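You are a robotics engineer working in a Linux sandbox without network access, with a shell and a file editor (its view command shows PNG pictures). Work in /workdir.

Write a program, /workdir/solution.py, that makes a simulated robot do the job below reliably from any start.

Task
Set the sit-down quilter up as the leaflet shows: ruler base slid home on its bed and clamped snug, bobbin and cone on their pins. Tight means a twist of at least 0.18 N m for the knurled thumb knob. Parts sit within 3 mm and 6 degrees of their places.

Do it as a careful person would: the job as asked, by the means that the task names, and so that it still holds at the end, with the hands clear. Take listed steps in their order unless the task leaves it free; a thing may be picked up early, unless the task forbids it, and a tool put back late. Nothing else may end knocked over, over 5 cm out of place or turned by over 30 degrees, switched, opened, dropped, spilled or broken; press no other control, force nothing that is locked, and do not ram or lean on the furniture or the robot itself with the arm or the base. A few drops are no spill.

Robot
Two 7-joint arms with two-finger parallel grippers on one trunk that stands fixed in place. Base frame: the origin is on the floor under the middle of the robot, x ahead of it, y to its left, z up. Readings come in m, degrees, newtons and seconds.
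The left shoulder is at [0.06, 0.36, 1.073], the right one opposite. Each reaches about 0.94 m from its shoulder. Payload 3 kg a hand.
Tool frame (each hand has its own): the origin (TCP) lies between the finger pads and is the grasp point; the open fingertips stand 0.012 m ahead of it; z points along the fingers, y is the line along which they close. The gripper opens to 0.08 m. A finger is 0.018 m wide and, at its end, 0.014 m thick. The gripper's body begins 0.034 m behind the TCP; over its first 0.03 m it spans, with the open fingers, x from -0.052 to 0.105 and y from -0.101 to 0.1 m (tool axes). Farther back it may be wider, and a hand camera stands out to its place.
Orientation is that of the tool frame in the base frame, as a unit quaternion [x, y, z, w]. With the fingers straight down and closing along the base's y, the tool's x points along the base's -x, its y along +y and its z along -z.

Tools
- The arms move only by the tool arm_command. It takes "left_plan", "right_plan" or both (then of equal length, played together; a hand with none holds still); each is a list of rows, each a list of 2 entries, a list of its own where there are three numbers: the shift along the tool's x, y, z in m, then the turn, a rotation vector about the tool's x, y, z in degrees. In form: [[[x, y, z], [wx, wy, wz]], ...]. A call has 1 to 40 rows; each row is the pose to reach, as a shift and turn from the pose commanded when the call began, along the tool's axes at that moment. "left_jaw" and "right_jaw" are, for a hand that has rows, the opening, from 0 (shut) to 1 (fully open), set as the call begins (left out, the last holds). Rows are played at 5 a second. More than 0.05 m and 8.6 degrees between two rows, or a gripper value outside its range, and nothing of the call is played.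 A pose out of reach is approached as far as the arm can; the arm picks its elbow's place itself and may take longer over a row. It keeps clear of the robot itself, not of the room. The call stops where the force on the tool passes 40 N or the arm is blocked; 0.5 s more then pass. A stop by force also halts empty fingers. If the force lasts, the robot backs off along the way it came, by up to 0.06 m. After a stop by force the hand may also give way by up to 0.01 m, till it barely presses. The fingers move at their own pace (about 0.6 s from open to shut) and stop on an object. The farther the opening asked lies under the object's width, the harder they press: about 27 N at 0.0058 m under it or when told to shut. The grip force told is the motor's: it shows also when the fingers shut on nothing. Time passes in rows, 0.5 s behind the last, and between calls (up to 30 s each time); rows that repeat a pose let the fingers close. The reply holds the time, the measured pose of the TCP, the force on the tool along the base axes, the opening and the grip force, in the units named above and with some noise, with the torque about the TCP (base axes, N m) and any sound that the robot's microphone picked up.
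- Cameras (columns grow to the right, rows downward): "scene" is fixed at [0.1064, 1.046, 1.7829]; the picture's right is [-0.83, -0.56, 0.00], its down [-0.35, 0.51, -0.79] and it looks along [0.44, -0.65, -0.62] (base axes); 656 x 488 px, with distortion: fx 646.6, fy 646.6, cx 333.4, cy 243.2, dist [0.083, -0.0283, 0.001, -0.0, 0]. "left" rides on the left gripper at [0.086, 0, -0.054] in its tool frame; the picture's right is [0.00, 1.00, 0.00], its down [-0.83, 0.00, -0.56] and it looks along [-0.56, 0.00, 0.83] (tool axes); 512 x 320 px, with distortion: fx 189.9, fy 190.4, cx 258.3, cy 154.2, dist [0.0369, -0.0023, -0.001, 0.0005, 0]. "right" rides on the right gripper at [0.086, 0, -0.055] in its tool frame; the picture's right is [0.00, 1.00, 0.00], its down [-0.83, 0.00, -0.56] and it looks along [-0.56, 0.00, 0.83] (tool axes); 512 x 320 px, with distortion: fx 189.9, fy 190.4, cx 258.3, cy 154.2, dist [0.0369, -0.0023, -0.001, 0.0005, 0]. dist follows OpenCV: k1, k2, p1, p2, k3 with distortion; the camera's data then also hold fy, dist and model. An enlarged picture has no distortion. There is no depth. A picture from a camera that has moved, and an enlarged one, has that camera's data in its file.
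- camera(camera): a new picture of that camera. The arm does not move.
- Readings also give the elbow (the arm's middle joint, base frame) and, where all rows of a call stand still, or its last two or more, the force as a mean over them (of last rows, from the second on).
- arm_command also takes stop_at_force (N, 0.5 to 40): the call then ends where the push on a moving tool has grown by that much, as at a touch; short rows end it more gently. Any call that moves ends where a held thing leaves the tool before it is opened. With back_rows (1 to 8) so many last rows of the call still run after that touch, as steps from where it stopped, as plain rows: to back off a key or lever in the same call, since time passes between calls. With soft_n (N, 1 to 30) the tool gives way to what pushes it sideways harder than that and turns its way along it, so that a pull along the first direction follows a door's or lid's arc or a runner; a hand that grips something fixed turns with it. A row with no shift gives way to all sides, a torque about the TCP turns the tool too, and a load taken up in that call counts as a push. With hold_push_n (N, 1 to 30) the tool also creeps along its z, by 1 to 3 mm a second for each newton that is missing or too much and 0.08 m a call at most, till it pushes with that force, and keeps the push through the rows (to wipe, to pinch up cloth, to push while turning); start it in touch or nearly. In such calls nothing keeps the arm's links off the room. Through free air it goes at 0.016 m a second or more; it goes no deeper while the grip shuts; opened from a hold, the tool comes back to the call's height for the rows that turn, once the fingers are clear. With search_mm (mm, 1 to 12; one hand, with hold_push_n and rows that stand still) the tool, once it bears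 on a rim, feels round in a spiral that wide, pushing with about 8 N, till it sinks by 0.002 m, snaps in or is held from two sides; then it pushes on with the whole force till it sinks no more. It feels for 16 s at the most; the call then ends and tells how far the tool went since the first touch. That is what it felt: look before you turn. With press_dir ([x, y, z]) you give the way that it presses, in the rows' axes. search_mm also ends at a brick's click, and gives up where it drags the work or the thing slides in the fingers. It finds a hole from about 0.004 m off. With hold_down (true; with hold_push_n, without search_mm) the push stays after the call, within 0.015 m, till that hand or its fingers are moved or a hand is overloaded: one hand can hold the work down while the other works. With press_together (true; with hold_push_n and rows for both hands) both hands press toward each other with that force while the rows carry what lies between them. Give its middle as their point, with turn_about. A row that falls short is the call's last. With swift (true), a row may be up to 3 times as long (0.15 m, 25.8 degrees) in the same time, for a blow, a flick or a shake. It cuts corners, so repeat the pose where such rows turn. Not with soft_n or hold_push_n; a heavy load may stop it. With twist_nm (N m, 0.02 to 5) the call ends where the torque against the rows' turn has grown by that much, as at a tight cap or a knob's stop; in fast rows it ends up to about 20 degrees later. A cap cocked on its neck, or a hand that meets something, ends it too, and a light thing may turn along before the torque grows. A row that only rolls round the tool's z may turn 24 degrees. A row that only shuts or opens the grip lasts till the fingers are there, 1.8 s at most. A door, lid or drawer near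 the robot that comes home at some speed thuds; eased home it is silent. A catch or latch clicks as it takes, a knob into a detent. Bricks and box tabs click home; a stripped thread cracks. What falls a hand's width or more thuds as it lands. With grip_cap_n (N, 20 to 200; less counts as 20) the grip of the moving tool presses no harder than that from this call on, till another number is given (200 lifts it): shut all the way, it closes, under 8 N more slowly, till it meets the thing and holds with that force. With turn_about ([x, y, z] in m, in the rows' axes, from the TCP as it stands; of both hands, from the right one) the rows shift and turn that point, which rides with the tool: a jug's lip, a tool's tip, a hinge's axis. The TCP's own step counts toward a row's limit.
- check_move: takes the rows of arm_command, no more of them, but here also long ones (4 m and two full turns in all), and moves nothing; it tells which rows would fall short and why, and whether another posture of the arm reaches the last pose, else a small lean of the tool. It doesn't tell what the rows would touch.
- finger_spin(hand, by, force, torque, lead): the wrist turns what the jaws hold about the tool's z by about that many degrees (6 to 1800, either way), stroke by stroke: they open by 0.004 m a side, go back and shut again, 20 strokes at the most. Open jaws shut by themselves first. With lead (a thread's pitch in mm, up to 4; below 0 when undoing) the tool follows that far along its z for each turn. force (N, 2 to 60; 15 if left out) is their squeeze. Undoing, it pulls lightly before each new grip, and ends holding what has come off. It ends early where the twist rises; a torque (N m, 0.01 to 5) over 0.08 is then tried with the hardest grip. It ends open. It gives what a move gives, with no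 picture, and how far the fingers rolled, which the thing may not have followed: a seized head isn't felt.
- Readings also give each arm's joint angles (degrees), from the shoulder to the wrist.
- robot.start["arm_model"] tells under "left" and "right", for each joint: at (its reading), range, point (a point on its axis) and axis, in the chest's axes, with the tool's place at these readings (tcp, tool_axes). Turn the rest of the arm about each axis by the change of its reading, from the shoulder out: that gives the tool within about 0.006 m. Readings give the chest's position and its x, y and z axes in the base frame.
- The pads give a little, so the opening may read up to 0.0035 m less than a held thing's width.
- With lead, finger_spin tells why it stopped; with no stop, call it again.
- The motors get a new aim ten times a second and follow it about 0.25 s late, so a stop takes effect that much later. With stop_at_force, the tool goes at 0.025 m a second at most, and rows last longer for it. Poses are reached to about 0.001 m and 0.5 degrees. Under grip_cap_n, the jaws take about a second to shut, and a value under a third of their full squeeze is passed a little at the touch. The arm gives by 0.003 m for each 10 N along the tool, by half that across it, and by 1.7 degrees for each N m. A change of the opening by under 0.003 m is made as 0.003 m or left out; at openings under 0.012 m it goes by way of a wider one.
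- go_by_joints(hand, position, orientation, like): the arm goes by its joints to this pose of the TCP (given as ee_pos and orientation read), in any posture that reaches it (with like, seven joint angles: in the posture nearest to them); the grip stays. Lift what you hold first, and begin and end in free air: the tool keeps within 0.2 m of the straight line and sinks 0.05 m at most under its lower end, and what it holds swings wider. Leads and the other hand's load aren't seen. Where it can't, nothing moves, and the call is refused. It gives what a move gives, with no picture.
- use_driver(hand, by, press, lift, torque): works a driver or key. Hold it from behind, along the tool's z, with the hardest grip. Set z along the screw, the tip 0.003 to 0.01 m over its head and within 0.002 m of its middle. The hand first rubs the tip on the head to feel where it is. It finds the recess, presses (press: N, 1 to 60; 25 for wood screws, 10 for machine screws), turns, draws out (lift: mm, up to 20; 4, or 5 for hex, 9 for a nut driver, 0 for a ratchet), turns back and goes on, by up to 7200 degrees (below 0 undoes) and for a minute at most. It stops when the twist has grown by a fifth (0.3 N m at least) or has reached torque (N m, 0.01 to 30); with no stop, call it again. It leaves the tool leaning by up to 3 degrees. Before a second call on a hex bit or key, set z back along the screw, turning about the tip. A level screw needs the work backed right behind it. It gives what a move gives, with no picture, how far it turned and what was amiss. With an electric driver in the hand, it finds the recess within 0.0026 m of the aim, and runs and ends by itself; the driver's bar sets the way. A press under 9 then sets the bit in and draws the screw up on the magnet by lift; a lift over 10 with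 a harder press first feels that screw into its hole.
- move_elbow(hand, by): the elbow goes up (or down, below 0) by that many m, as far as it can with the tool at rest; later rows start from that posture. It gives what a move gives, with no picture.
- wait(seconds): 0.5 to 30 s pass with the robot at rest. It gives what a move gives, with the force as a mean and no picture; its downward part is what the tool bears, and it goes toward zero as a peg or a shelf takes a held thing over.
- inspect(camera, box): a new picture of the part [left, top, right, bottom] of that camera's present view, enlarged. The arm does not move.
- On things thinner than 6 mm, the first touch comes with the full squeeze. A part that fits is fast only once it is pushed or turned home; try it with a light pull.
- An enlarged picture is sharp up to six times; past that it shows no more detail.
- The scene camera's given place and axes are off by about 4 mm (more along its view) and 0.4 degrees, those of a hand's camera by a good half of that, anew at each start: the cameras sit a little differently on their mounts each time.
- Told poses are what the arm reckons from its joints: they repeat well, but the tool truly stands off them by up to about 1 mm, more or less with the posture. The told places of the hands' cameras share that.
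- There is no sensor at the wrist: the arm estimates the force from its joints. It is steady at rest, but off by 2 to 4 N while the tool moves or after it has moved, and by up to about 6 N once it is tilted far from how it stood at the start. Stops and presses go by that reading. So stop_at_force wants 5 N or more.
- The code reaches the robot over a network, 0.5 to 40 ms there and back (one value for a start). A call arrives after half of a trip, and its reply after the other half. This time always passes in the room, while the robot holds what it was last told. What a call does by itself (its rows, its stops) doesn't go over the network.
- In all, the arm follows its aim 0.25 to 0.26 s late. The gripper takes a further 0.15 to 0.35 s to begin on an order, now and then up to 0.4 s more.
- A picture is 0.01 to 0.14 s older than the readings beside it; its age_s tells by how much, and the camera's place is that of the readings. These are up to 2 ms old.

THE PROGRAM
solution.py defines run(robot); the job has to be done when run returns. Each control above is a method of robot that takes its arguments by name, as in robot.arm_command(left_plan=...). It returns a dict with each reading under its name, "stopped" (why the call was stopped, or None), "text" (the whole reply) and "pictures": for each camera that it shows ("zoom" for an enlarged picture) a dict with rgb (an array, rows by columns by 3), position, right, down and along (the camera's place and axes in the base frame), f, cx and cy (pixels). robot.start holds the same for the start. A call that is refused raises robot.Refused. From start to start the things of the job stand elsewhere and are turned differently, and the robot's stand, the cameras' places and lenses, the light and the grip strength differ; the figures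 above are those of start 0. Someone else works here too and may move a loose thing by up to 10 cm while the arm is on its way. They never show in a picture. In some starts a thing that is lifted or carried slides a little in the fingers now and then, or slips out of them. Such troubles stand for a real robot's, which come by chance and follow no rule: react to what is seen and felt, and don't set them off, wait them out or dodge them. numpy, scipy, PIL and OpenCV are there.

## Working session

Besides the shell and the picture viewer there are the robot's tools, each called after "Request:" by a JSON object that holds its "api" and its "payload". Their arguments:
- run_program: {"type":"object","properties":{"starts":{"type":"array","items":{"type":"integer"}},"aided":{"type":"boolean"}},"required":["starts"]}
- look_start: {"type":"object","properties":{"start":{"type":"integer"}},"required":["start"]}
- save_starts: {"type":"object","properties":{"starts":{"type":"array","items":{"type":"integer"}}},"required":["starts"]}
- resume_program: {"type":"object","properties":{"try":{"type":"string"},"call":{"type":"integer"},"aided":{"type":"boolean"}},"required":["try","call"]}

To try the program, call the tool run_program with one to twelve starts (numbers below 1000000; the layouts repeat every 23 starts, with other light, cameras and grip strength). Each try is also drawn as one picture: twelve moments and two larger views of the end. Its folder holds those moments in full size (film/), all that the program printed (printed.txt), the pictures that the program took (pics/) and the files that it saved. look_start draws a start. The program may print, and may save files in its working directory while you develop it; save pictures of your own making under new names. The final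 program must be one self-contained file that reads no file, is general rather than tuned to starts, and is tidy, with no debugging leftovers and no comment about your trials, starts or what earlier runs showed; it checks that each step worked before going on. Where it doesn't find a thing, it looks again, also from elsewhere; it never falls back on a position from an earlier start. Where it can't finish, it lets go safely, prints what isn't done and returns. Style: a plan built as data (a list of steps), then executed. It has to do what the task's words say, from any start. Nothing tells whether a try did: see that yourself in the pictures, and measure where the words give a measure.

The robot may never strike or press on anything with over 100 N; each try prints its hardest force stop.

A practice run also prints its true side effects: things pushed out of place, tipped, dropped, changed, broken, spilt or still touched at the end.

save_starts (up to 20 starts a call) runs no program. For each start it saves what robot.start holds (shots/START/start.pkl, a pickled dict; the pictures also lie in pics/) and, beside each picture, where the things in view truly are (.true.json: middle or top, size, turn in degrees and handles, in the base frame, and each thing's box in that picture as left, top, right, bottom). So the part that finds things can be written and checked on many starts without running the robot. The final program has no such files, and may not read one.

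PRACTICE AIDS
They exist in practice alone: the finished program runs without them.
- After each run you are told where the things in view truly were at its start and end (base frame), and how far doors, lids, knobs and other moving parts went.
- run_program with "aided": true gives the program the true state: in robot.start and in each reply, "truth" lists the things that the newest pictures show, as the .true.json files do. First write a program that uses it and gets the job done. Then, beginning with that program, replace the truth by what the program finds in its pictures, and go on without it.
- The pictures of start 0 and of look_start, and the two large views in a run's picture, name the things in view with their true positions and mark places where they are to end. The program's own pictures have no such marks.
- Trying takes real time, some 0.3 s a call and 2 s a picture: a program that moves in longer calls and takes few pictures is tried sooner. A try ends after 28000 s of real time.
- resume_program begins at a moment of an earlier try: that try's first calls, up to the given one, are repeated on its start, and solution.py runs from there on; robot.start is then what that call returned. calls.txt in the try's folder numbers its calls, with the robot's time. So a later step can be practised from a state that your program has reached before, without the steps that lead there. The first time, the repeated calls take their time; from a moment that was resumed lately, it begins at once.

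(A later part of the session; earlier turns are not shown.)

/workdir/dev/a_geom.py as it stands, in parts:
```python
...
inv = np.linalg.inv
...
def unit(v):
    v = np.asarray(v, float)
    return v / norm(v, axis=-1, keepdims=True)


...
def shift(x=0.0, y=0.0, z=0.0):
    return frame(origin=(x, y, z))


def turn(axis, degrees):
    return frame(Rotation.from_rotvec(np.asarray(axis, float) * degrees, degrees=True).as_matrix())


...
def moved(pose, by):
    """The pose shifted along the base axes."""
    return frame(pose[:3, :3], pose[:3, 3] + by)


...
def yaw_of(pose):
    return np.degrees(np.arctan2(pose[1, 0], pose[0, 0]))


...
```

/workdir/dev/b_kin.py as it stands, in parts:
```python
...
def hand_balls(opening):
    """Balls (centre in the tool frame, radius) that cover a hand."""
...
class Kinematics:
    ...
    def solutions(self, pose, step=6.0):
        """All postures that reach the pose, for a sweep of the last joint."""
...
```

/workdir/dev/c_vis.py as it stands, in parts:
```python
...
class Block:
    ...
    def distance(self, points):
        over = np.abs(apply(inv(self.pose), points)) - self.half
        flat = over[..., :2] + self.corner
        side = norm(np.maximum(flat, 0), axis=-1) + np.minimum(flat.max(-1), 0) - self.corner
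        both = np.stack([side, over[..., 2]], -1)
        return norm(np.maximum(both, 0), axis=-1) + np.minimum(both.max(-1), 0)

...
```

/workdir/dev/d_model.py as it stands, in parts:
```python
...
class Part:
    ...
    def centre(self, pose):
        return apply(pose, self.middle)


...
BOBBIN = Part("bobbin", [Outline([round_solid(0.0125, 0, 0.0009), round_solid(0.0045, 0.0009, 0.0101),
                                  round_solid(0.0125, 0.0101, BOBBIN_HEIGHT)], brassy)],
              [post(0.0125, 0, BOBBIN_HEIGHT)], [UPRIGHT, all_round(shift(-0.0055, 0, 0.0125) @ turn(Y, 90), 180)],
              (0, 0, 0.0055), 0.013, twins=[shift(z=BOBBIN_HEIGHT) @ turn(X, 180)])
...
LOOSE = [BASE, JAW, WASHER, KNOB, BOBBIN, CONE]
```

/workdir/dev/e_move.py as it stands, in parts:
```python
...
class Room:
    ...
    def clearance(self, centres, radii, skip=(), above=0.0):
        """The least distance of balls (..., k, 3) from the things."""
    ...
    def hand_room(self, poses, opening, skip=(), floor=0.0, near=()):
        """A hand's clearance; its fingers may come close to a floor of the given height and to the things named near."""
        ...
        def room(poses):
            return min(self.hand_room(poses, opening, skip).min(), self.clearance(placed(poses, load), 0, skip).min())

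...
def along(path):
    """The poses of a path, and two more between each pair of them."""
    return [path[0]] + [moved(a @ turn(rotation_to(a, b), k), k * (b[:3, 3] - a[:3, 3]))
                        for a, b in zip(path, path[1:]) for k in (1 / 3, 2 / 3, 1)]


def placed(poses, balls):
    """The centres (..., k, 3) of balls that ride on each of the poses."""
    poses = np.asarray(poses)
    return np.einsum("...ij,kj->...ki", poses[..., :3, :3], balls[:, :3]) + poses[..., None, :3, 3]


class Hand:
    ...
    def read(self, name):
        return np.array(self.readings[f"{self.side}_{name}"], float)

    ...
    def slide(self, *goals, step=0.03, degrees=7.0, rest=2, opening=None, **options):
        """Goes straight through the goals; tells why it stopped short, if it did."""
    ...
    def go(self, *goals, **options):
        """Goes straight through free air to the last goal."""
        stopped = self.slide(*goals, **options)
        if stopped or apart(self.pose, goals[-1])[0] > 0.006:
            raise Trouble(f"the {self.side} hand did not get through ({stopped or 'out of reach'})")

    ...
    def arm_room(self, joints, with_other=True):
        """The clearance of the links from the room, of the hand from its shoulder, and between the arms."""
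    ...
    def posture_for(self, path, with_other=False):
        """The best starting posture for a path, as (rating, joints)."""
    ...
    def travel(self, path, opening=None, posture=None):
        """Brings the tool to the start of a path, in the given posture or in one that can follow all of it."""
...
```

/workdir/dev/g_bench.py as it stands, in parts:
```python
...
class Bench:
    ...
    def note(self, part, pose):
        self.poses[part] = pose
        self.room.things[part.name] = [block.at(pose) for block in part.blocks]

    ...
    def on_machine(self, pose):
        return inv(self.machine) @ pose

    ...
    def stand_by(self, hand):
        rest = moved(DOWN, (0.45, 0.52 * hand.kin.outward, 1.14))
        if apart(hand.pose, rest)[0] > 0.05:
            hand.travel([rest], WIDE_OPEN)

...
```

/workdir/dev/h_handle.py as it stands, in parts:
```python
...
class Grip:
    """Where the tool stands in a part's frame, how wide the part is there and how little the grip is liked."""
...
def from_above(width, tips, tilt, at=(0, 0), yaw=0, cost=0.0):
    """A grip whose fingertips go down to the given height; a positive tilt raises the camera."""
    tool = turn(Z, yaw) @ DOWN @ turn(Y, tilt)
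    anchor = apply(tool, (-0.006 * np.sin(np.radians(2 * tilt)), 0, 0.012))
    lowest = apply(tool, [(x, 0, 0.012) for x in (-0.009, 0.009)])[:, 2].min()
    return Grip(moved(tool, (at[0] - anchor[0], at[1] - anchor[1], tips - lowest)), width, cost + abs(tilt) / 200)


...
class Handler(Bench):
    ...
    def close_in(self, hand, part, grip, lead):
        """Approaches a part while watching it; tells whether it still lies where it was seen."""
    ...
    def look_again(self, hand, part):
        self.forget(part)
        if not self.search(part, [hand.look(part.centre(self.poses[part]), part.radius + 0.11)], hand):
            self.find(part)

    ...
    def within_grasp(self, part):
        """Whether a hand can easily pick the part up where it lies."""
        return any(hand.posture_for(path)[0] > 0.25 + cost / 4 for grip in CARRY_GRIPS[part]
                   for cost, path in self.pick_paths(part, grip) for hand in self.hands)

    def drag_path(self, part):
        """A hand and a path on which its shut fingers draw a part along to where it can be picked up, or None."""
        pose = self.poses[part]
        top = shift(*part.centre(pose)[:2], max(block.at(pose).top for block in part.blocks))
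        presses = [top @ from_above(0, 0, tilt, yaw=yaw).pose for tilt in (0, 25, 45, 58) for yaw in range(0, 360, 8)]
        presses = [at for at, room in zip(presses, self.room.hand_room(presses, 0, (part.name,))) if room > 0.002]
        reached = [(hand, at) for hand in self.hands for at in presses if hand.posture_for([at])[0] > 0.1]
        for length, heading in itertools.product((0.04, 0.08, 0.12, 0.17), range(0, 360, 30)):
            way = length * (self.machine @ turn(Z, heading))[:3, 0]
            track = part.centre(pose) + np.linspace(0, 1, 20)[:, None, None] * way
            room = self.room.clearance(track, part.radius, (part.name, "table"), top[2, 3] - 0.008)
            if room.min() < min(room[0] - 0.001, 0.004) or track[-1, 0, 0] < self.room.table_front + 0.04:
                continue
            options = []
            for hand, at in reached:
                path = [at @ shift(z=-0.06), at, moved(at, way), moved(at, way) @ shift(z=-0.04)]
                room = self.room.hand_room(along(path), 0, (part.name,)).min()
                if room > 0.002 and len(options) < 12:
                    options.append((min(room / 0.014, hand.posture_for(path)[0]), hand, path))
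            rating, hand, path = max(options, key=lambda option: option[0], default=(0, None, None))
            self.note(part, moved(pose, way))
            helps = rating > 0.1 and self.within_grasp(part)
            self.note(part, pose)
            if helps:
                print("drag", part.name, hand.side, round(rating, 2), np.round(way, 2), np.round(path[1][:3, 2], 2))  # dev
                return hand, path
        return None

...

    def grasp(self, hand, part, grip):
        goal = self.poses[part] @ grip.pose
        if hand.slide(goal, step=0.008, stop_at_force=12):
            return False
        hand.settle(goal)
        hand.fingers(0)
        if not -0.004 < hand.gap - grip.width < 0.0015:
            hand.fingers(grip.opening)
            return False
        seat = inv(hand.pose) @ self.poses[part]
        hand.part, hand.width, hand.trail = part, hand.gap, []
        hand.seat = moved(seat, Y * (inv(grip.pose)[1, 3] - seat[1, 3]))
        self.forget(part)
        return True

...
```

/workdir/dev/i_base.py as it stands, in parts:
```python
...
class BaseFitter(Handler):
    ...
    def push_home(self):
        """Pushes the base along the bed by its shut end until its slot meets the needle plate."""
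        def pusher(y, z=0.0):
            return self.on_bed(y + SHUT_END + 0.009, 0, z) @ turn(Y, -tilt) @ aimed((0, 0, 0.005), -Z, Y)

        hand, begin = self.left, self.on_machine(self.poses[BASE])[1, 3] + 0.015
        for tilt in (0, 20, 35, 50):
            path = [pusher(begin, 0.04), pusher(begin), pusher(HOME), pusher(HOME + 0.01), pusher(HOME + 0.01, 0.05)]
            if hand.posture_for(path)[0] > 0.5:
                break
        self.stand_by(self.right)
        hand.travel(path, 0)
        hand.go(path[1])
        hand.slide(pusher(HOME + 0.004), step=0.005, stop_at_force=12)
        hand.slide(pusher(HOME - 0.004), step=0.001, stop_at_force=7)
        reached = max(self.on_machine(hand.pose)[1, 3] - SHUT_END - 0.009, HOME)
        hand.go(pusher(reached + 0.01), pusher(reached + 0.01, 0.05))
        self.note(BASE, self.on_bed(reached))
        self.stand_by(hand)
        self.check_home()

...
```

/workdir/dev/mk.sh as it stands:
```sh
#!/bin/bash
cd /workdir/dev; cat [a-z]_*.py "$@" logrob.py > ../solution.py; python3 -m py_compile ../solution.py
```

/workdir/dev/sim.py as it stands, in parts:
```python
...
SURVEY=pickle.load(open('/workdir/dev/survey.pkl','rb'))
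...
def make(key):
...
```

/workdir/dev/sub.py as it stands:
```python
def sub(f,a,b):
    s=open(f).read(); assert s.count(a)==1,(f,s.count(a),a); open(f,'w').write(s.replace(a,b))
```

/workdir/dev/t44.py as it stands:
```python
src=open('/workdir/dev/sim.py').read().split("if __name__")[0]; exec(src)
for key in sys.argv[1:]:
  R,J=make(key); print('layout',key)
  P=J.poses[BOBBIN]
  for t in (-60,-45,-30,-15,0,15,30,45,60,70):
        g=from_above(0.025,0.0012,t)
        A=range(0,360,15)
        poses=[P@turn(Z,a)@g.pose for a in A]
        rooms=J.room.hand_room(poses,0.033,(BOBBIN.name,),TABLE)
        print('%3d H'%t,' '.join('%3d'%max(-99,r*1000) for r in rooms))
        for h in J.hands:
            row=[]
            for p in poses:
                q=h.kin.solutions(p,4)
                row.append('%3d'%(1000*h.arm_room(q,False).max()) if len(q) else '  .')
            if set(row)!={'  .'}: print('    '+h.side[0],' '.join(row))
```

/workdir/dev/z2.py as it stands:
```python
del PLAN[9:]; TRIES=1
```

```bash
cd /workdir/dev; OMP_NUM_THREADS=1 python3 t44.py 3; python3 - <<'E'
exec(open('/workdir/dev/sim.py').read().split("if __name__")[0])
for k in range(12):
    R,J=make(str(k)); L=J.on_machine(J.machine@SURVEY[k]['leaflet'])
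    print(k,J.machine[:2,3].round(3),*['%s(%d,%d)'%(p.name[-4:],*J.on_machine(J.poses[p])[:2,3]*1000) for p in LOOSE],'leaf',L[:2,3].round(3),round(yaw_of(L)))
E
```

```text
layout 3
-60 H -28 -33 -40 -40 -40 -40 -28 -28 -28 -28 -28 -28 -29 -34 -37 -29 -28 -28 -28 -28 -28 -28 -34 -32
    l  -2  -8 -24   .   .   .   .   .   .   .   .   .   .   .   .   .   .   .   .  30  19  10 -12  -7
    r -18   .   . -49   .   .   .   .   .   .   .   .   .   .   .   .   .   .   .   .   .   .   .   .
-45 H -55 -58 -69 -69 -62 -45 -40 -32 -25 -25 -25 -25 -25 -25 -27 -25 -25 -25 -25 -25 -29 -45 -47 -58
    l -33 -38 -48   .   .   .   .   .   .   .   .   .   .   .   .   .   .   .   .  10   9 -11 -37 -37
-30 H -58 -57 -51 -47 -46 -45 -41 -39 -27 -13   2   2   2  -3 -28 -12  -5 -19 -21 -34 -45 -47 -52 -57
    l -40 -44   .   .   .   .   .   .   .   .   .   .   .   .   .   .   .   .   .   . -12 -19 -20 -35
-15 H -34 -34 -34 -34 -34 -34 -34 -31 -30 -29  -9   0   0   0 -12 -12 -22 -32 -34 -34 -34 -34 -34 -34
  0 H -19 -19 -19 -28 -31 -31 -31 -31 -31 -30 -27  -9  -9  -9 -19 -28 -31 -31 -31 -31 -31 -30 -27 -19
 15 H -29 -29 -29 -29 -22 -32 -34 -34 -34 -34 -34 -34 -34 -34 -34 -34 -34 -34 -34 -31 -30 -29 -29 -29
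 30 H -34 -32 -27 -20 -10 -19 -21 -34 -45 -47 -52 -57 -58 -57 -51 -47 -46 -45 -41 -39 -27 -20 -28 -32
    l   .   .   .   .   .   .   .   . -22 -19 -20 -35 -40 -44   .   .   .   .   .   .   .   .   .   .
 45 H  -4 -10  -5   0  -3  -5  -4 -10 -29 -45 -47 -58 -55 -58 -69 -69 -62 -45 -40 -32 -14   0  -5  -3
    l   .   .   .   .   .   .   .  10   5 -11 -37 -37 -33 -38 -48   .   .   .   .   .   .   .   .   .
 60 H -29 -34 -37 -29 -23 -17 -10  -7  -7 -18 -34 -32 -28 -33 -40 -40 -40 -40 -18  -7  -7  -7 -13 -21
    l   .   .   .   .   .   .   .  30  19  10 -12  -7  -2  -8 -24   .   .   .   .   .   .   .   .   .
    r   .   .   .   .   .   .   .   .   .   .   .   . -18   .   . -49   .   .   .   .   .   .   .   .
 70 H -38 -38 -57 -43 -37 -25 -19 -19 -19 -19 -22 -22 -23 -22 -22 -19 -19 -19 -19 -19 -19 -19 -19 -30
    l   .   .   .   .   .   .   .  26  26  12   4   9 -19   1 -33   .   .   .   .   .   .   .   .   .
    r   .   .   .   .   .   .   .   .   .   .   .   . -48   .   . -28   .   .   .   .   .   .   .   .
0 [0.831 0.206] base(-90,261)  jaw(-181,48) sher(-150,-11) knob(-126,-57) bbin(-212,-188) cone(-147,-445) leaf [0.151 0.152] 9
1 [0.78  0.111] base(-37,207)  jaw(-118,30) sher(-144,-31) knob(-164,-79) bbin(-228,-199) cone(-133,-458) leaf [0.17  0.198] 11
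2 [0.779 0.109] base(-86,239)  jaw(-163,-41) sher(-166,-108) knob(-168,-159) bbin(-56,93) cone(27,-556) leaf [0.156 0.101] 19
3 [0.781 0.106] base(-36,264)  jaw(-175,52) sher(-155,-11) knob(-138,-61) bbin(73,-53) cone(-163,-187) leaf [0.173 0.209] -7
4 [0.782 0.107] base(-107,246)  jaw(-96,9) sher(-103,-57) knob(-107,-109) bbin(-48,97) cone(-193,-497) leaf [0.146 0.171] -9
5 [0.779 0.309] base(-79,246)  jaw(-155,12) sher(-175,-51) knob(-191,-101) bbin(-186,-188) cone(59,-460) leaf [0.114 0.124] 3
6 [0.78  0.109] base(-58,233)  jaw(-126,9) sher(-127,-57) knob(-127,-109) bbin(-75,-183) cone(13,-493) leaf [0.149 0.183] -4
7 [0.778 0.106] base(-74,216)  jaw(-197,11) sher(-197,-55) knob(-197,-107) bbin(-76,-58) cone(-183,-198) leaf [0.132 0.191] 12
8 [0.881 0.056] base(-53,239)  jaw(-145,0) sher(-170,-61) knob(-191,-109) bbin(-93,-206) cone(-91,-516) leaf [0.094 0.229] 0
9 [0.78  0.005] base(-124,213)  jaw(-187,55) sher(-187,-11) knob(-187,-63) bbin(-96,-110) cone(-161,-146) leaf [0.159 0.144] -9
10 [0.783 0.157] base(-111,230)  jaw(-115,57) sher(-112,-9) knob(-110,-61) bbin(79,-376) cone(-93,-197) leaf [0.135 0.089] 14
11 [0.781 0.107] base(-19,233)  jaw(-119,-18) sher(-116,-85) knob(-113,-137) bbin(97,40) cone(-40,-477) leaf [0.158 0.186] -5
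```

View /workdir/shots/3/pics/000_scene.png

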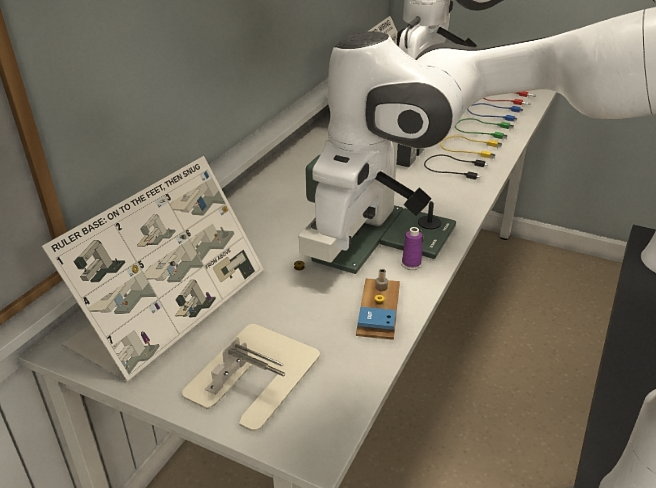

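```bash
cd /workdir/dev; cat > t51.py <<'E'
exec(open('sim.py').read().split("if __name__")[0])
R,J=make(sys.argv[1]); P=J.poses[BOBBIN]
def who(pose,op):
    b=hand_balls(op); c=placed(pose,b); out=[]
    for n,bl in J.room.things.items():
        if n=='bobbin': continue
        for k in bl:
            d=k.distance(c)-b[:,3]
            if n=='table': d=d[b[:,2]<-.03]
            out.append((d.min(),n[0]))
    return min(out)
for name,mk,op in (('pinch1',lambda t:from_above(0.025,0.0012,t),0.034),('pinch5',lambda t:from_above(0.025,0.005,t),0.034),('press',lambda t:from_above(0,0.011,t),0)):
    print(name); A=range(80,150,8); print('   ',*['%12d'%a for a in A])
    for t in (42,46,50,54,58,62,66):
        row=[]
        for a in A:
            p=P@turn(Z,a)@mk(t).pose; d,n=who(p,op); q=J.left.kin.solutions(p,3)
            row.append('%3d%s %3d %.1f'%(d*1000,n,1000*J.left.arm_room(q,False).max() if len(q) else -99,max(0,J.left.posture_for([p])[0])))
        print('%3d'%t,*row)
E
OMP_NUM_THREADS=1 python3 t51.py 3
```

```text
pinch1
              80           88           96          104          112          120          128          136          144
 42  -3m -99 0.0  -8m -99 0.0 -11m -99 0.0 -13m   3 0.0 -24m   5 0.1 -32m   2 0.1 -43m  -6 0.0 -49m -17 0.0 -46m -29 0.0
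 46  -4l -99 0.0  -4l -99 0.0  -6m -99 0.0  -7m  12 0.2 -18m  12 0.3 -28m   6 0.2 -37m   1 0.0 -43m -11 0.0 -40m -24 0.0
 50  -8l -99 0.0  -7l -99 0.0  -1l -99 0.0  -2m  18 0.4 -12m  16 0.4 -25m  14 0.4 -32m   8 0.3 -37m  -4 0.0 -34m -19 0.0
 54 -11l -99 0.0  -9l -99 0.0  -2l -99 0.0   0t  23 0.6  -6m  16 0.5 -19m  19 0.5 -27m  14 0.5 -30m   0 0.0 -29m -14 0.0
 58 -14l -99 0.0 -11l -99 0.0  -4t -99 0.0  -4t  29 0.8  -4t  18 0.6 -10m  22 0.5 -19m  20 0.6 -22m   6 0.2 -25m  -8 0.0
 62 -16l -99 0.0 -12l -99 0.0  -9t -99 0.0  -9t  36 0.8  -9t  23 0.8  -9t  19 0.5 -14m  19 0.4 -18m  10 0.4 -20m  -2 0.0
 66 -19l -99 0.0 -14t -99 0.0 -14t -99 0.0 -14t  38 0.7 -14t  30 1.0 -14t  19 0.6 -14t  17 0.4 -14m  15 0.2 -19m   2 0.1
pinch5
              80           88           96          104          112          120          128          136          144
 42  -5m -99 0.0 -10m -99 0.0 -15m -99 0.0 -15m   2 0.0 -24m   4 0.1 -32m   0 0.1 -43m  -5 0.0 -49m -16 0.0 -46m -28 0.0
 46  -3l -99 0.0  -4m -99 0.0 -10m -99 0.0 -10m  12 0.3 -18m  13 0.4 -28m   8 0.2 -37m   1 0.0 -43m -11 0.0 -40m -24 0.0
 50  -6l -99 0.0  -5l -99 0.0  -4m -99 0.0  -6m  21 0.4 -12m  18 0.5 -25m  14 0.4 -32m   8 0.3 -38m  -4 0.0 -34m -19 0.0
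 54 -10l -99 0.0  -7l -99 0.0   0l -99 0.0  -1m  25 0.6  -6m  19 0.5 -21m  21 0.5 -27m  14 0.5 -33m   0 0.0 -29m -14 0.0
 58 -12l -99 0.0  -9l -99 0.0  -1l -99 0.0   0t  30 0.9   0t  21 0.6 -13m  23 0.5 -21m  20 0.6 -26m   6 0.2 -25m  -8 0.0
 62 -14l -99 0.0 -10l -99 0.0  -5t -99 0.0  -5t  37 0.8  -5t  25 0.8  -8m  21 0.5 -14m  21 0.5 -21m  10 0.4 -22m  -2 0.0
 66 -17l -99 0.0 -12l -99 0.0 -10t -99 0.0 -10t  42 0.7 -10t  32 1.0 -10t  22 0.7 -12m  20 0.5 -18m  15 0.3 -19m   2 0.1
press
              80           88           96          104          112          120          128          136          144
 42  -8m -99 0.0 -12m -99 0.0 -21m -99 0.0 -21m   7 0.1 -24m   3 0.1 -32m   0 0.0 -43m  -4 0.0 -49m -14 0.0 -46m -25 0.0
 46  -3m -99 0.0  -6m -99 0.0 -16m -99 0.0 -16m  11 0.3 -18m  15 0.3 -28m  10 0.2 -37m   1 0.0 -43m -10 0.0 -40m -24 0.0
 50  -4l -99 0.0  -2l -99 0.0  -9m -99 0.0 -12m  21 0.4 -12m  21 0.6 -25m  15 0.4 -32m   8 0.3 -38m  -4 0.0 -34m -19 0.0
 54  -7l -99 0.0  -4l -99 0.0  -2m -99 0.0  -7m  27 0.6  -7m  22 0.6 -21m  23 0.6 -27m  14 0.5 -34m   0 0.0 -29m -14 0.0
 58  -9l -99 0.0  -6l -99 0.0   1l -99 0.0  -1m  33 1.0  -2m  24 0.6 -16m  27 0.6 -22m  20 0.7 -30m   6 0.2 -25m  -8 0.0
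 62 -11l -99 0.0  -8l -99 0.0   0t -99 0.0   0t  39 0.9   0m  28 0.9  -8m  25 0.6 -17m  24 0.5 -23m  10 0.4 -26m  -2 0.0
 66 -14l -99 0.0  -9l -99 0.0  -4t -99 0.0  -4t  46 0.9  -4t  34 1.0  -7m  25 0.8 -12m  23 0.5 -18m  15 0.4 -24m   2 0.1
```

```bash
cd /workdir/dev; python3 - <<'E'
s=open('h_handle.py').read()
i=s.index('    def drag_path(self, part):'); j=s.index('    def grasp(self')
s=s[:i]+'''    def presses(self, part):
        """The best ways to set a fingertip on top of a part, as (hand, opening, tool pose)."""
        pose, found = self.poses[part], []
        top = shift(*part.centre(pose)[:2], max(block.at(pose).top for block in part.blocks))
        for aside in (0, -0.018, 0.018, -0.035, 0.035):
            opening = max(2 * abs(aside) - 0.014, 0)
            tools = [top @ from_above(0, 0, tilt, yaw=yaw).pose @ shift(y=aside)
                     for tilt in (0, 25, 40, 48, 54, 58) for yaw in range(0, 360, 6)]
            for tool, room in zip(tools, self.room.hand_room(tools, opening, (part.name,))):
                for hand in self.hands if room > 0.002 else ():
                    rating = min(room / 0.012, hand.posture_for([tool])[0])
                    found += [(rating - 3 * abs(aside), hand, opening, tool)] * bool(rating > 0.15)
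        return [press[1:] for press in sorted(found, key=lambda press: -press[0])[:40]]

    def drag_path(self, part):
        """A hand, an opening and a path to draw a part along to where it can be picked up, or None."""
        pose, presses = self.poses[part], self.presses(part)
        for length, heading in itertools.product((0.04, 0.08, 0.12, 0.16, 0.2), range(0, 360, 15)):
            way = length * (self.machine @ turn(Z, heading))[:3, 0]
            track = part.centre(pose) + np.linspace(0, 1, 20)[:, None, None] * way
            room = self.room.clearance(track, part.radius, (part.name, "table"), track[0, 0, 2])
            if room.min() < min(room[0] - 0.001, 0.004) or track[-1, 0, 0] < self.room.table_front + 0.04:
                continue
            options = []
            for hand, opening, at in presses:
                for back in (-at[:3, 2], unit(way) + 0.3 * Z):
                    path = [moved(at, 0.06 * back), moved(at, 0.007 * Z), at, moved(at, way), moved(at, way - 0.04 * at[:3, 2])]
                    room = self.room.hand_room(along(along(path)), opening, (part.name,)).min()
                    if room > 0.002 and len(options) < 8:
                        options.append((min(room / 0.012, hand.posture_for(path)[0]), hand, opening, path))
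            best = max(options, key=lambda option: option[0], default=[0])
            self.note(part, moved(pose, way))
            helps = best[0] > 0.15 and self.within_grasp(part)
            self.note(part, pose)
            if helps:
                print("drag", part.name, best[1].side, round(best[0], 2), best[2], np.round(way, 2), np.round(best[3][1][:3, 2], 2))  # dev
                return best[1:]
        return None

    def drag_out(self, part):
        """Draws a part out of a spot where no hand can close on it."""
        for _ in range(4):
            found = not self.within_grasp(part) and self.drag_path(part)
            if not found:
                return
            hand, opening, path = found
            start, _, at, end, _ = path
            grip = Grip(inv(self.poses[part]) @ at, 0)
            self.stand_by(hand.other)
            hand.travel(path, opening)
            if self.close_in(hand, part, grip, start[:3, 3] - at[:3, 3]):
                at_part = self.poses[part] @ grip.pose
                hand.go(moved(at_part, 0.007 * Z), step=0.008, stop_at_force=10)
                hand.slide(moved(at_part, -0.0025 * Z), step=0.002, stop_at_force=7)
                hand.slide(moved(hand.aim, end[:3, 3] - at[:3, 3]), step=0.005, stop_at_force=15)
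                self.note(part, moved(self.poses[part], (hand.aim[:3, 3] - at_part[:3, 3]) * (1, 1, 0)))
                hand.go(moved(hand.aim, 0.005 * Z), step=0.005)
                start = hand.aim @ shift(z=-0.035)
            hand.go(start)
            self.look_again(hand, part)

'''+s[j:]
open('h_handle.py','w').write(s)
E
cat > t52.py <<'E'
exec(open('sim.py').read().split("if __name__")[0])
for key in sys.argv[1:]:
    R,J=make(key); t=time.time(); w=J.within_grasp(BOBBIN); print(key,J.machine[:2,3].round(2),(J.on_machine(J.poses[BOBBIN])[:2,3]*1000).round(),w,w or bool(J.drag_path(BOBBIN)),round(time.time()-t),flush=True)
E
OMP_NUM_THREADS=1 python3 t52.py 3 8 10
```

```text
3 [0.78 0.11] [ 73. -53.] False False 1
drag bobbin right 0.54 0 [0.01 0.04 0.  ] [ 0.55 -0.5  -0.67]
8 [0.88 0.06] [ -93. -206.] False True 4
drag bobbin right 0.43 0 [-0.   -0.04  0.  ] [ 0.08  0.74 -0.67]
10 [0.78 0.16] [  79. -377.] False True 4
```

```bash
cd /workdir/dev; cat > t53.py <<'E'
exec(open('t51.py').read().split("for name,mk")[0])
for aside in (0,-0.01,-0.018,-0.027,0.018):
    op=max(2*abs(aside)-0.014,0); print(aside); A=range(98,135,5); print('   ',*['%12d'%a for a in A])
    for t in (50,54,58,61):
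        row=[]
        for a in A:
            p=P@turn(Z,a)@from_above(0,0.011,t).pose@shift(y=aside); d,n=who(p,op); q=J.left.kin.solutions(p,3)
            row.append('%3d%s %3d %.1f'%(d*1000,n,1000*J.left.arm_room(q,False).max() if len(q) else -99,max(0,J.left.posture_for([p])[0])))
        print('%3d'%t,*row)
print(len(J.presses(BOBBIN)))
for y in np.arange(-0.05,0.14,0.02):
    row=[]
    for x in (0.03,0.05,0.07,0.09,0.11):
        J.note(BOBBIN,J.machine@shift(x,y,0)); row.append(int(J.within_grasp(BOBBIN)))
    print(round(y,2),row)
E
OMP_NUM_THREADS=1 python3 t53.py 3
```

```text
0
              98          103          108          113          118          123          128          133
 50 -11m -99 0.0 -12m  18 0.5 -12m  22 0.5 -13m  21 0.5 -23m  16 0.4 -23m  14 0.4 -32m   8 0.3 -40m   0 0.0
 54  -4m -99 0.0  -7m  29 0.6  -7m  25 0.6  -8m  23 0.6 -17m  23 0.6 -19m  21 0.5 -27m  14 0.5 -36m   6 0.2
 58   2m -99 0.0  -1m  35 0.9  -2m  28 0.8  -3m  24 0.6 -12m  25 0.6 -16m  28 0.6 -22m  20 0.7 -32m  11 0.4
 61   1t -99 0.0   1t  39 0.9   1t  31 1.0   0m  26 0.9  -7m  24 0.6 -12m  25 0.5 -18m  24 0.5 -26m  15 0.5
-0.01
              98          103          108          113          118          123          128          133
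 50 -10m -99 0.0 -12m -99 0.0 -12m  18 0.3 -14m  17 0.4 -18m  14 0.4 -27m  11 0.3 -27m  10 0.3 -34m   7 0.2
 54  -3l -99 0.0  -6m -99 0.0  -7m  24 0.5  -9m  19 0.5 -13m  18 0.5 -22m  18 0.4 -23m  16 0.4 -29m  13 0.4
 58  -4l -99 0.0   0m -99 0.0  -2m  29 0.8  -2m  22 0.6  -8m  19 0.5 -17m  22 0.5 -20m  24 0.6 -25m  18 0.6
 61  -5l -99 0.0   0l -99 0.0   1t  33 1.0   1t  26 0.9  -3m  20 0.7 -12m  22 0.5 -14m  21 0.5 -21m  21 0.5
-0.018
              98          103          108          113          118          123          128          133
 50  -9l -99 0.0 -12m -99 0.0 -12m  10 0.2 -12m  15 0.3 -19m  13 0.4 -22m   8 0.2 -31m   6 0.2 -30m  12 0.2
 54 -10l -99 0.0  -6m -99 0.0  -7m  21 0.4  -7m  18 0.4 -12m  15 0.4 -17m  14 0.4 -26m  13 0.4 -26m  18 0.4
 58 -11l -99 0.0  -5l -99 0.0  -1m  29 0.5  -2m  22 0.7  -6m  17 0.5 -13m  18 0.4 -21m  19 0.5 -21m  21 0.5
 61 -12l -99 0.0  -6l -99 0.0   0l  34 0.5   1t  27 0.9   0m  21 0.7  -8m  17 0.5 -15m  20 0.4 -16m  20 0.5
-0.027
              98          103          108          113          118          123          128          133
 50 -17l -99 0.0 -11m -99 0.0 -12m -99 0.0 -12m  10 0.3 -16m  11 0.4 -19m   7 0.2 -25m   4 0.1 -34m  18 0.1
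 54 -18l -99 0.0 -12l -99 0.0  -7m -99 0.0  -7m  18 0.4 -11m  13 0.4 -12m  10 0.3 -21m  11 0.3 -28m  10 0.2
 58 -19l -99 0.0 -12l -99 0.0  -5l -99 0.0  -2m  23 0.7  -4m  16 0.5  -8m  13 0.4 -16m  14 0.4 -21m  16 0.4
 61 -20l -99 0.0 -13l -99 0.0  -6l -99 0.0   1l  29 0.7   1t  22 0.7  -3m  17 0.6 -11m  16 0.3 -15m  17 0.4
0.018
              98          103          108          113          118          123          128          133
 50 -12m  29 0.6 -12m  29 0.6 -12m  25 0.7 -17m  19 0.6 -24m  12 0.4 -33m   5 0.2 -31m  -3 0.0 -31m -12 0.0
 54  -5m  35 0.8  -7m  33 0.7  -9m  32 0.7 -12m  26 0.8 -18m  19 0.7 -28m  12 0.4 -27m   3 0.1 -27m  -6 0.0
 58  -7m  42 1.0  -7m  36 0.9 -11m  32 0.7 -15m  34 0.7 -18m  26 0.7 -23m  18 0.6 -24m   9 0.3 -27m   0 0.0
 61  -8m  46 1.0  -9m  39 1.0 -13m  34 0.9 -17m  32 0.7 -21m  31 0.6 -24m  22 0.7 -28m  13 0.4 -29m   4 0.1
0
-0.05 [0, 0, 0, 0, 0]
-0.03 [0, 0, 0, 0, 0]
-0.01 [0, 0, 0, 0, 0]
0.01 [0, 0, 1, 0, 0]
0.03 [1, 1, 1, 1, 0]
0.05 [1, 1, 1, 1, 1]
0.07 [1, 1, 1, 1, 1]
0.09 [1, 1, 1, 1, 1]
0.11 [1, 1, 1, 1, 1]
0.13 [1, 1, 1, 1, 1]
```

```bash
cd /workdir/dev; python3 - <<'E'
s=open('h_handle.py').read()
i=s.index('    def presses(self, part):'); j=s.index('    def drag_path(self')
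s=s[:i]+'''    def presses(self, part):
        """The best ways to set the shut fingers' tips on top of a part, as (hand, tool pose)."""
        pose, found = self.poses[part], []
        top = shift(*part.centre(pose)[:2], max(block.at(pose).top for block in part.blocks))
        for roll in (0, -7, 7):
            tools = [top @ turn(Z, yaw) @ turn(X, roll) @ from_above(0, 0, tilt, (0, 0.009 * np.sign(roll))).pose
                     for tilt in (0, 25, 40, 48, 54, 58) for yaw in range(0, 360, 4)]
            for tool, room in zip(tools, self.room.hand_room(tools, 0, (part.name,))):
                for hand in self.hands if room > 0.002 else ():
                    rating = min(room / 0.012, hand.posture_for([tool])[0])
                    found += [(rating - abs(roll) / 35, hand, tool)] * bool(rating > 0.15)
        return [press[1:] for press in sorted(found, key=lambda press: -press[0])[:40]]

'''+s[j:]
open('h_handle.py','w').write(s)
from sub import sub
f='h_handle.py'
sub(f,'"""A hand, an opening and a path to draw','"""A hand and a path to draw')
sub(f,'for hand, opening, at in presses:','for hand, at in presses:')
sub(f,'along(along(path)), opening, (part','along(along(path)), 0, (part')
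sub(f,'hand.posture_for(path)[0]), hand, opening, path))','hand.posture_for(path)[0]), hand, path))')
sub(f,'best[2], np.round(way, 2), np.round(best[3][1][:3, 2], 2))','np.round(way, 2), np.round(best[2][1][:3, 1:3].T, 2).tolist())')
sub(f,'hand, opening, path = found','hand, path = found')
sub(f,'hand.travel(path, opening)','hand.travel(path, 0)')
sub(f,'''            hand.go(start)
''','''            hand.go(start, opening=0.03)
''')
sub(f,'moved(at, 0.007 * Z), at,','moved(at, 0.005 * Z), at,')
sub(f,'moved(at_part, 0.007 * Z)','moved(at_part, 0.005 * Z)')
E
OMP_NUM_THREADS=1 python3 t52.py 3 8 10; cat > t53.py <<'E'
exec(open('t51.py').read().split("for name,mk")[0])
for roll in (0,-7,7,-11,11):
    print(roll); A=range(98,135,5); print('   ',*['%12d'%a for a in A])
    for t in (50,54,58,61):
        row=[]
        for a in A:
            p=P@shift(z=0.011)@turn(Z,a)@turn(X,roll)@from_above(0,0,t,(0,0.009*np.sign(roll))).pose; d,n=who(p,0); q=J.left.kin.solutions(p,3)
            row.append('%3d%s %3d %.1f'%(d*1000,n,1000*J.left.arm_room(q,False).max() if len(q) else -99,max(0,J.left.posture_for([p])[0])))
        print('%3d'%t,*row)
E
OMP_NUM_THREADS=1 python3 t53.py 3
```

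```text
drag bobbin left 0.34 [0.   0.08 0.  ] [[-0.98, -0.17, -0.12], [0.21, -0.82, -0.53]]
3 [0.78 0.11] [ 73. -53.] False True 4
drag bobbin right 0.66 [0.01 0.04 0.  ] [[-0.69, -0.72, 0.0], [0.53, -0.52, -0.67]]
8 [0.88 0.06] [ -93. -206.] False True 4
drag bobbin right 0.43 [-0.   -0.04  0.  ] [[0.99, -0.1, 0.0], [0.08, 0.74, -0.67]]
10 [0.78 0.16] [  79. -377.] False True 7
0
              98          103          108          113          118          123          128          133
 50 -11m -99 0.0 -12m  18 0.5 -12m  22 0.5 -13m  21 0.5 -23m  16 0.4 -23m  14 0.4 -32m   8 0.3 -40m   0 0.0
 54  -4m -99 0.0  -7m  29 0.6  -7m  25 0.6  -8m  23 0.6 -17m  23 0.6 -19m  21 0.5 -27m  14 0.5 -36m   6 0.2
 58   2m -99 0.0  -1m  35 0.9  -2m  28 0.8  -3m  24 0.6 -12m  25 0.6 -16m  28 0.6 -22m  20 0.7 -32m  11 0.4
 61   1t -99 0.0   1t  39 0.9   1t  31 1.0   0m  26 0.9  -7m  24 0.6 -12m  25 0.5 -18m  24 0.5 -26m  15 0.5
-7
              98          103          108          113          118          123          128          133
 50  -4m  14 0.4  -6m  20 0.3  -8m  18 0.5 -14m  19 0.5 -24m  18 0.4 -25m  11 0.4 -33m   4 0.1 -39m  -4 0.0
 54   2m  26 0.3   0m  24 0.5  -2m  20 0.5  -8m  20 0.5 -18m  24 0.6 -19m  19 0.6 -28m  11 0.4 -34m   2 0.1
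 58   4m -99 0.0   3m  29 0.9   2m  23 0.6  -1m  21 0.5  -9m  25 0.5 -13m  24 0.6 -22m  18 0.6 -27m   9 0.3
 61   1t -99 0.0   1t  35 1.0   1m  28 0.9  -3m  22 0.7  -7m  21 0.5 -12m  23 0.5 -16m  22 0.5 -21m  13 0.5
7
              98          103          108          113          118          123          128          133
 50 -16m -99 0.0 -22m  22 0.4 -22m  25 0.5 -22m  22 0.4 -22m  16 0.4 -25m  12 0.2 -30m  11 0.2 -38m   4 0.2
 54 -11m -99 0.0 -17m  32 0.7 -17m  30 0.7 -17m  27 0.6 -17m  24 0.6 -21m  20 0.4 -25m  17 0.4 -34m   9 0.3
 58  -5m -99 0.0 -11m  41 0.7 -12m  34 0.9 -12m  29 0.7 -12m  28 0.7 -17m  27 0.7 -21m  23 0.7 -31m  14 0.5
 61   0m -99 0.0  -6m  45 0.8  -8m  37 1.0  -8m  31 1.0  -9m  28 0.7 -14m  28 0.6 -19m  26 0.6 -28m  17 0.6
-11
              98          103          108          113          118          123          128          133
 50  -3m  20 0.4  -5m  19 0.5  -7m  19 0.5 -16m  20 0.6 -20m  14 0.5 -28m   6 0.2 -37m  -1 0.0 -34m -10 0.0
 54  -2m  27 0.6  -2m  22 0.5  -4m  20 0.5  -9m  24 0.5 -14m  22 0.6 -22m  14 0.5 -31m   6 0.2 -31m  -2 0.0
 58  -3m  34 0.7  -4m  26 0.8  -5m  21 0.6  -8m  21 0.5 -11m  25 0.5 -15m  22 0.6 -22m  13 0.5 -23m   4 0.1
 61  -4m  39 0.6  -5m  32 1.0  -6m  26 0.9  -9m  21 0.6 -13m  24 0.5 -17m  22 0.5 -21m  18 0.5 -24m   9 0.3
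11
              98          103          108          113          118          123          128          133
 50 -18m -99 0.0 -23m -99 0.0 -28m  25 0.6 -28m  20 0.4 -28m  13 0.3 -28m   7 0.1 -28m   4 0.1 -33m  10 0.1
 54 -14m -99 0.0 -19m -99 0.0 -23m  34 0.8 -23m  29 0.7 -23m  24 0.5 -23m  19 0.4 -23m  17 0.4 -30m  15 0.3
 58  -9m -99 0.0 -14m -99 0.0 -18m  38 1.0 -18m  31 0.8 -18m  28 0.7 -18m  25 0.6 -18m  23 0.6 -27m  19 0.5
 61  -6m -99 0.0 -10m -99 0.0 -14m  41 1.0 -14m  34 1.0 -14m  29 0.9 -15m  28 0.6 -15m  28 0.6 -24m  22 0.6
```

```bash
cd /workdir/dev; echo 'del PLAN[2:]' > z2.py; ./mk.sh x0.py z2.py
```

```text
(no output)
```

Request:
{"api": "run_program", "payload": {"starts": [3,8,10]}}

```text
start 3: the program ran to its end; ended at 270 s after 147 calls; force stops 0; side effects: none; picture: runs/043_start3/film.png
truly, at the start (base frame, m): slotted ruler base middle [0.764, 0.395, 0.783], turned 86.0 degrees; clamp jaw middle [0.606, 0.16, 0.761], turned -72.0 degrees; thrust washer middle [0.626, 0.096, 0.758], turned -72.0 degrees; brass bobbin middle [0.854, 0.052, 0.745], turned 144.0 degrees; quilting thread cone middle [0.616, -0.08, 0.79], turned -76.0 degrees; knurled thumb knob middle [0.642, 0.046, 0.772], turned -72.0 degrees
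truly, at the end (base frame, m): slotted ruler base middle [0.808, 0.438, 0.783], turned 92.0 degrees; clamp jaw middle [0.606, 0.16, 0.761], turned -72.0 degrees; thrust washer middle [0.626, 0.096, 0.758], turned -72.0 degrees; brass bobbin middle [0.854, 0.052, 0.745], turned 144.0 degrees; quilting thread cone middle [0.617, -0.383, 0.79], turned -77.0 degrees; knurled thumb knob middle [0.561, 0.01, 0.754], turned -125.0 degrees; black plug middle [0.608, -0.558, 0.747], turned 90.0 degrees; black plug middle [0.608, -0.642, 0.747], turned 90.0 degrees
cpu 132 Stopped: the left hand did not get through (stopped in row 5 (left hand): the force on the tool changed by as much as was asked; the commanded pose now lies on the row's line, as far along as the tool

start 8: the program ran to its end; ended at 427 s after 283 calls; force stops 0; side effects: none; picture: runs/043_start8/film.png
truly, at the start (base frame, m): slotted ruler base middle [0.84, 0.322, 0.783], turned 98.0 degrees; clamp jaw middle [0.736, 0.057, 0.761], turned -113.0 degrees; thrust washer middle [0.71, -0.005, 0.758], turned -113.0 degrees; brass bobbin middle [0.787, -0.15, 0.745], turned -37.0 degrees; quilting thread cone middle [0.787, -0.46, 0.79], turned -38.0 degrees; knurled thumb knob middle [0.689, -0.053, 0.772], turned -113.0 degrees
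truly, at the end (base frame, m): slotted ruler base middle [0.84, 0.322, 0.783], turned 98.0 degrees; clamp jaw middle [0.736, 0.057, 0.761], turned -113.0 degrees; thrust washer middle [0.71, -0.005, 0.758], turned -113.0 degrees; brass bobbin middle [0.788, -0.146, 0.745], turned -37.0 degrees; quilting thread cone middle [0.787, -0.46, 0.79], turned -38.0 degrees; knurled thumb knob middle [0.69, -0.056, 0.762], turned -22.0 degrees
cpu 283 Stopped: the bobbin could not be gripped. Not done: clear the way.

start 10: the program ran to its end; ended at 775 s after 541 calls; force stops 0; side effects: none; picture: runs/043_start10/film.png
truly, at the start (base frame, m): slotted ruler base middle [0.675, 0.417, 0.783], turned 116.0 degrees; clamp jaw middle [0.668, 0.215, 0.761], turned -88.0 degrees; thrust washer middle [0.67, 0.148, 0.758], turned -88.0 degrees; brass bobbin middle [0.859, -0.22, 0.745], turned -133.0 degrees; quilting thread cone middle [0.688, -0.04, 0.79], turned 42.0 degrees; knurled thumb knob middle [0.672, 0.096, 0.772], turned -88.0 degrees
truly, at the end (base frame, m): slotted ruler base middle [0.675, 0.417, 0.783], turned 116.0 degrees; clamp jaw middle [0.664, 0.199, 0.761], turned -87.0 degrees; thrust washer middle [0.668, 0.134, 0.758], turned -87.0 degrees; brass bobbin middle [0.928, -0.189, 0.745], turned -134.0 degrees; quilting thread cone middle [0.679, -0.331, 0.79], turned 38.0 degrees; knurled thumb knob middle [0.562, 0.018, 0.754], turned -20.0 degrees; black plug middle [0.608, -0.508, 0.747], turned 90.0 degrees; black plug middle [0.608, -0.592, 0.747], turned 90.0 degrees; yellow plug middle [0.606, -0.658, 0.747], turned 90.0 degrees
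cpu 524 Stopped: the left hand did not get through (stopped in row 3 (left hand): the force on the tool changed by as much as was asked; the commanded pose now lies on the row's line, as far along as the tool
```

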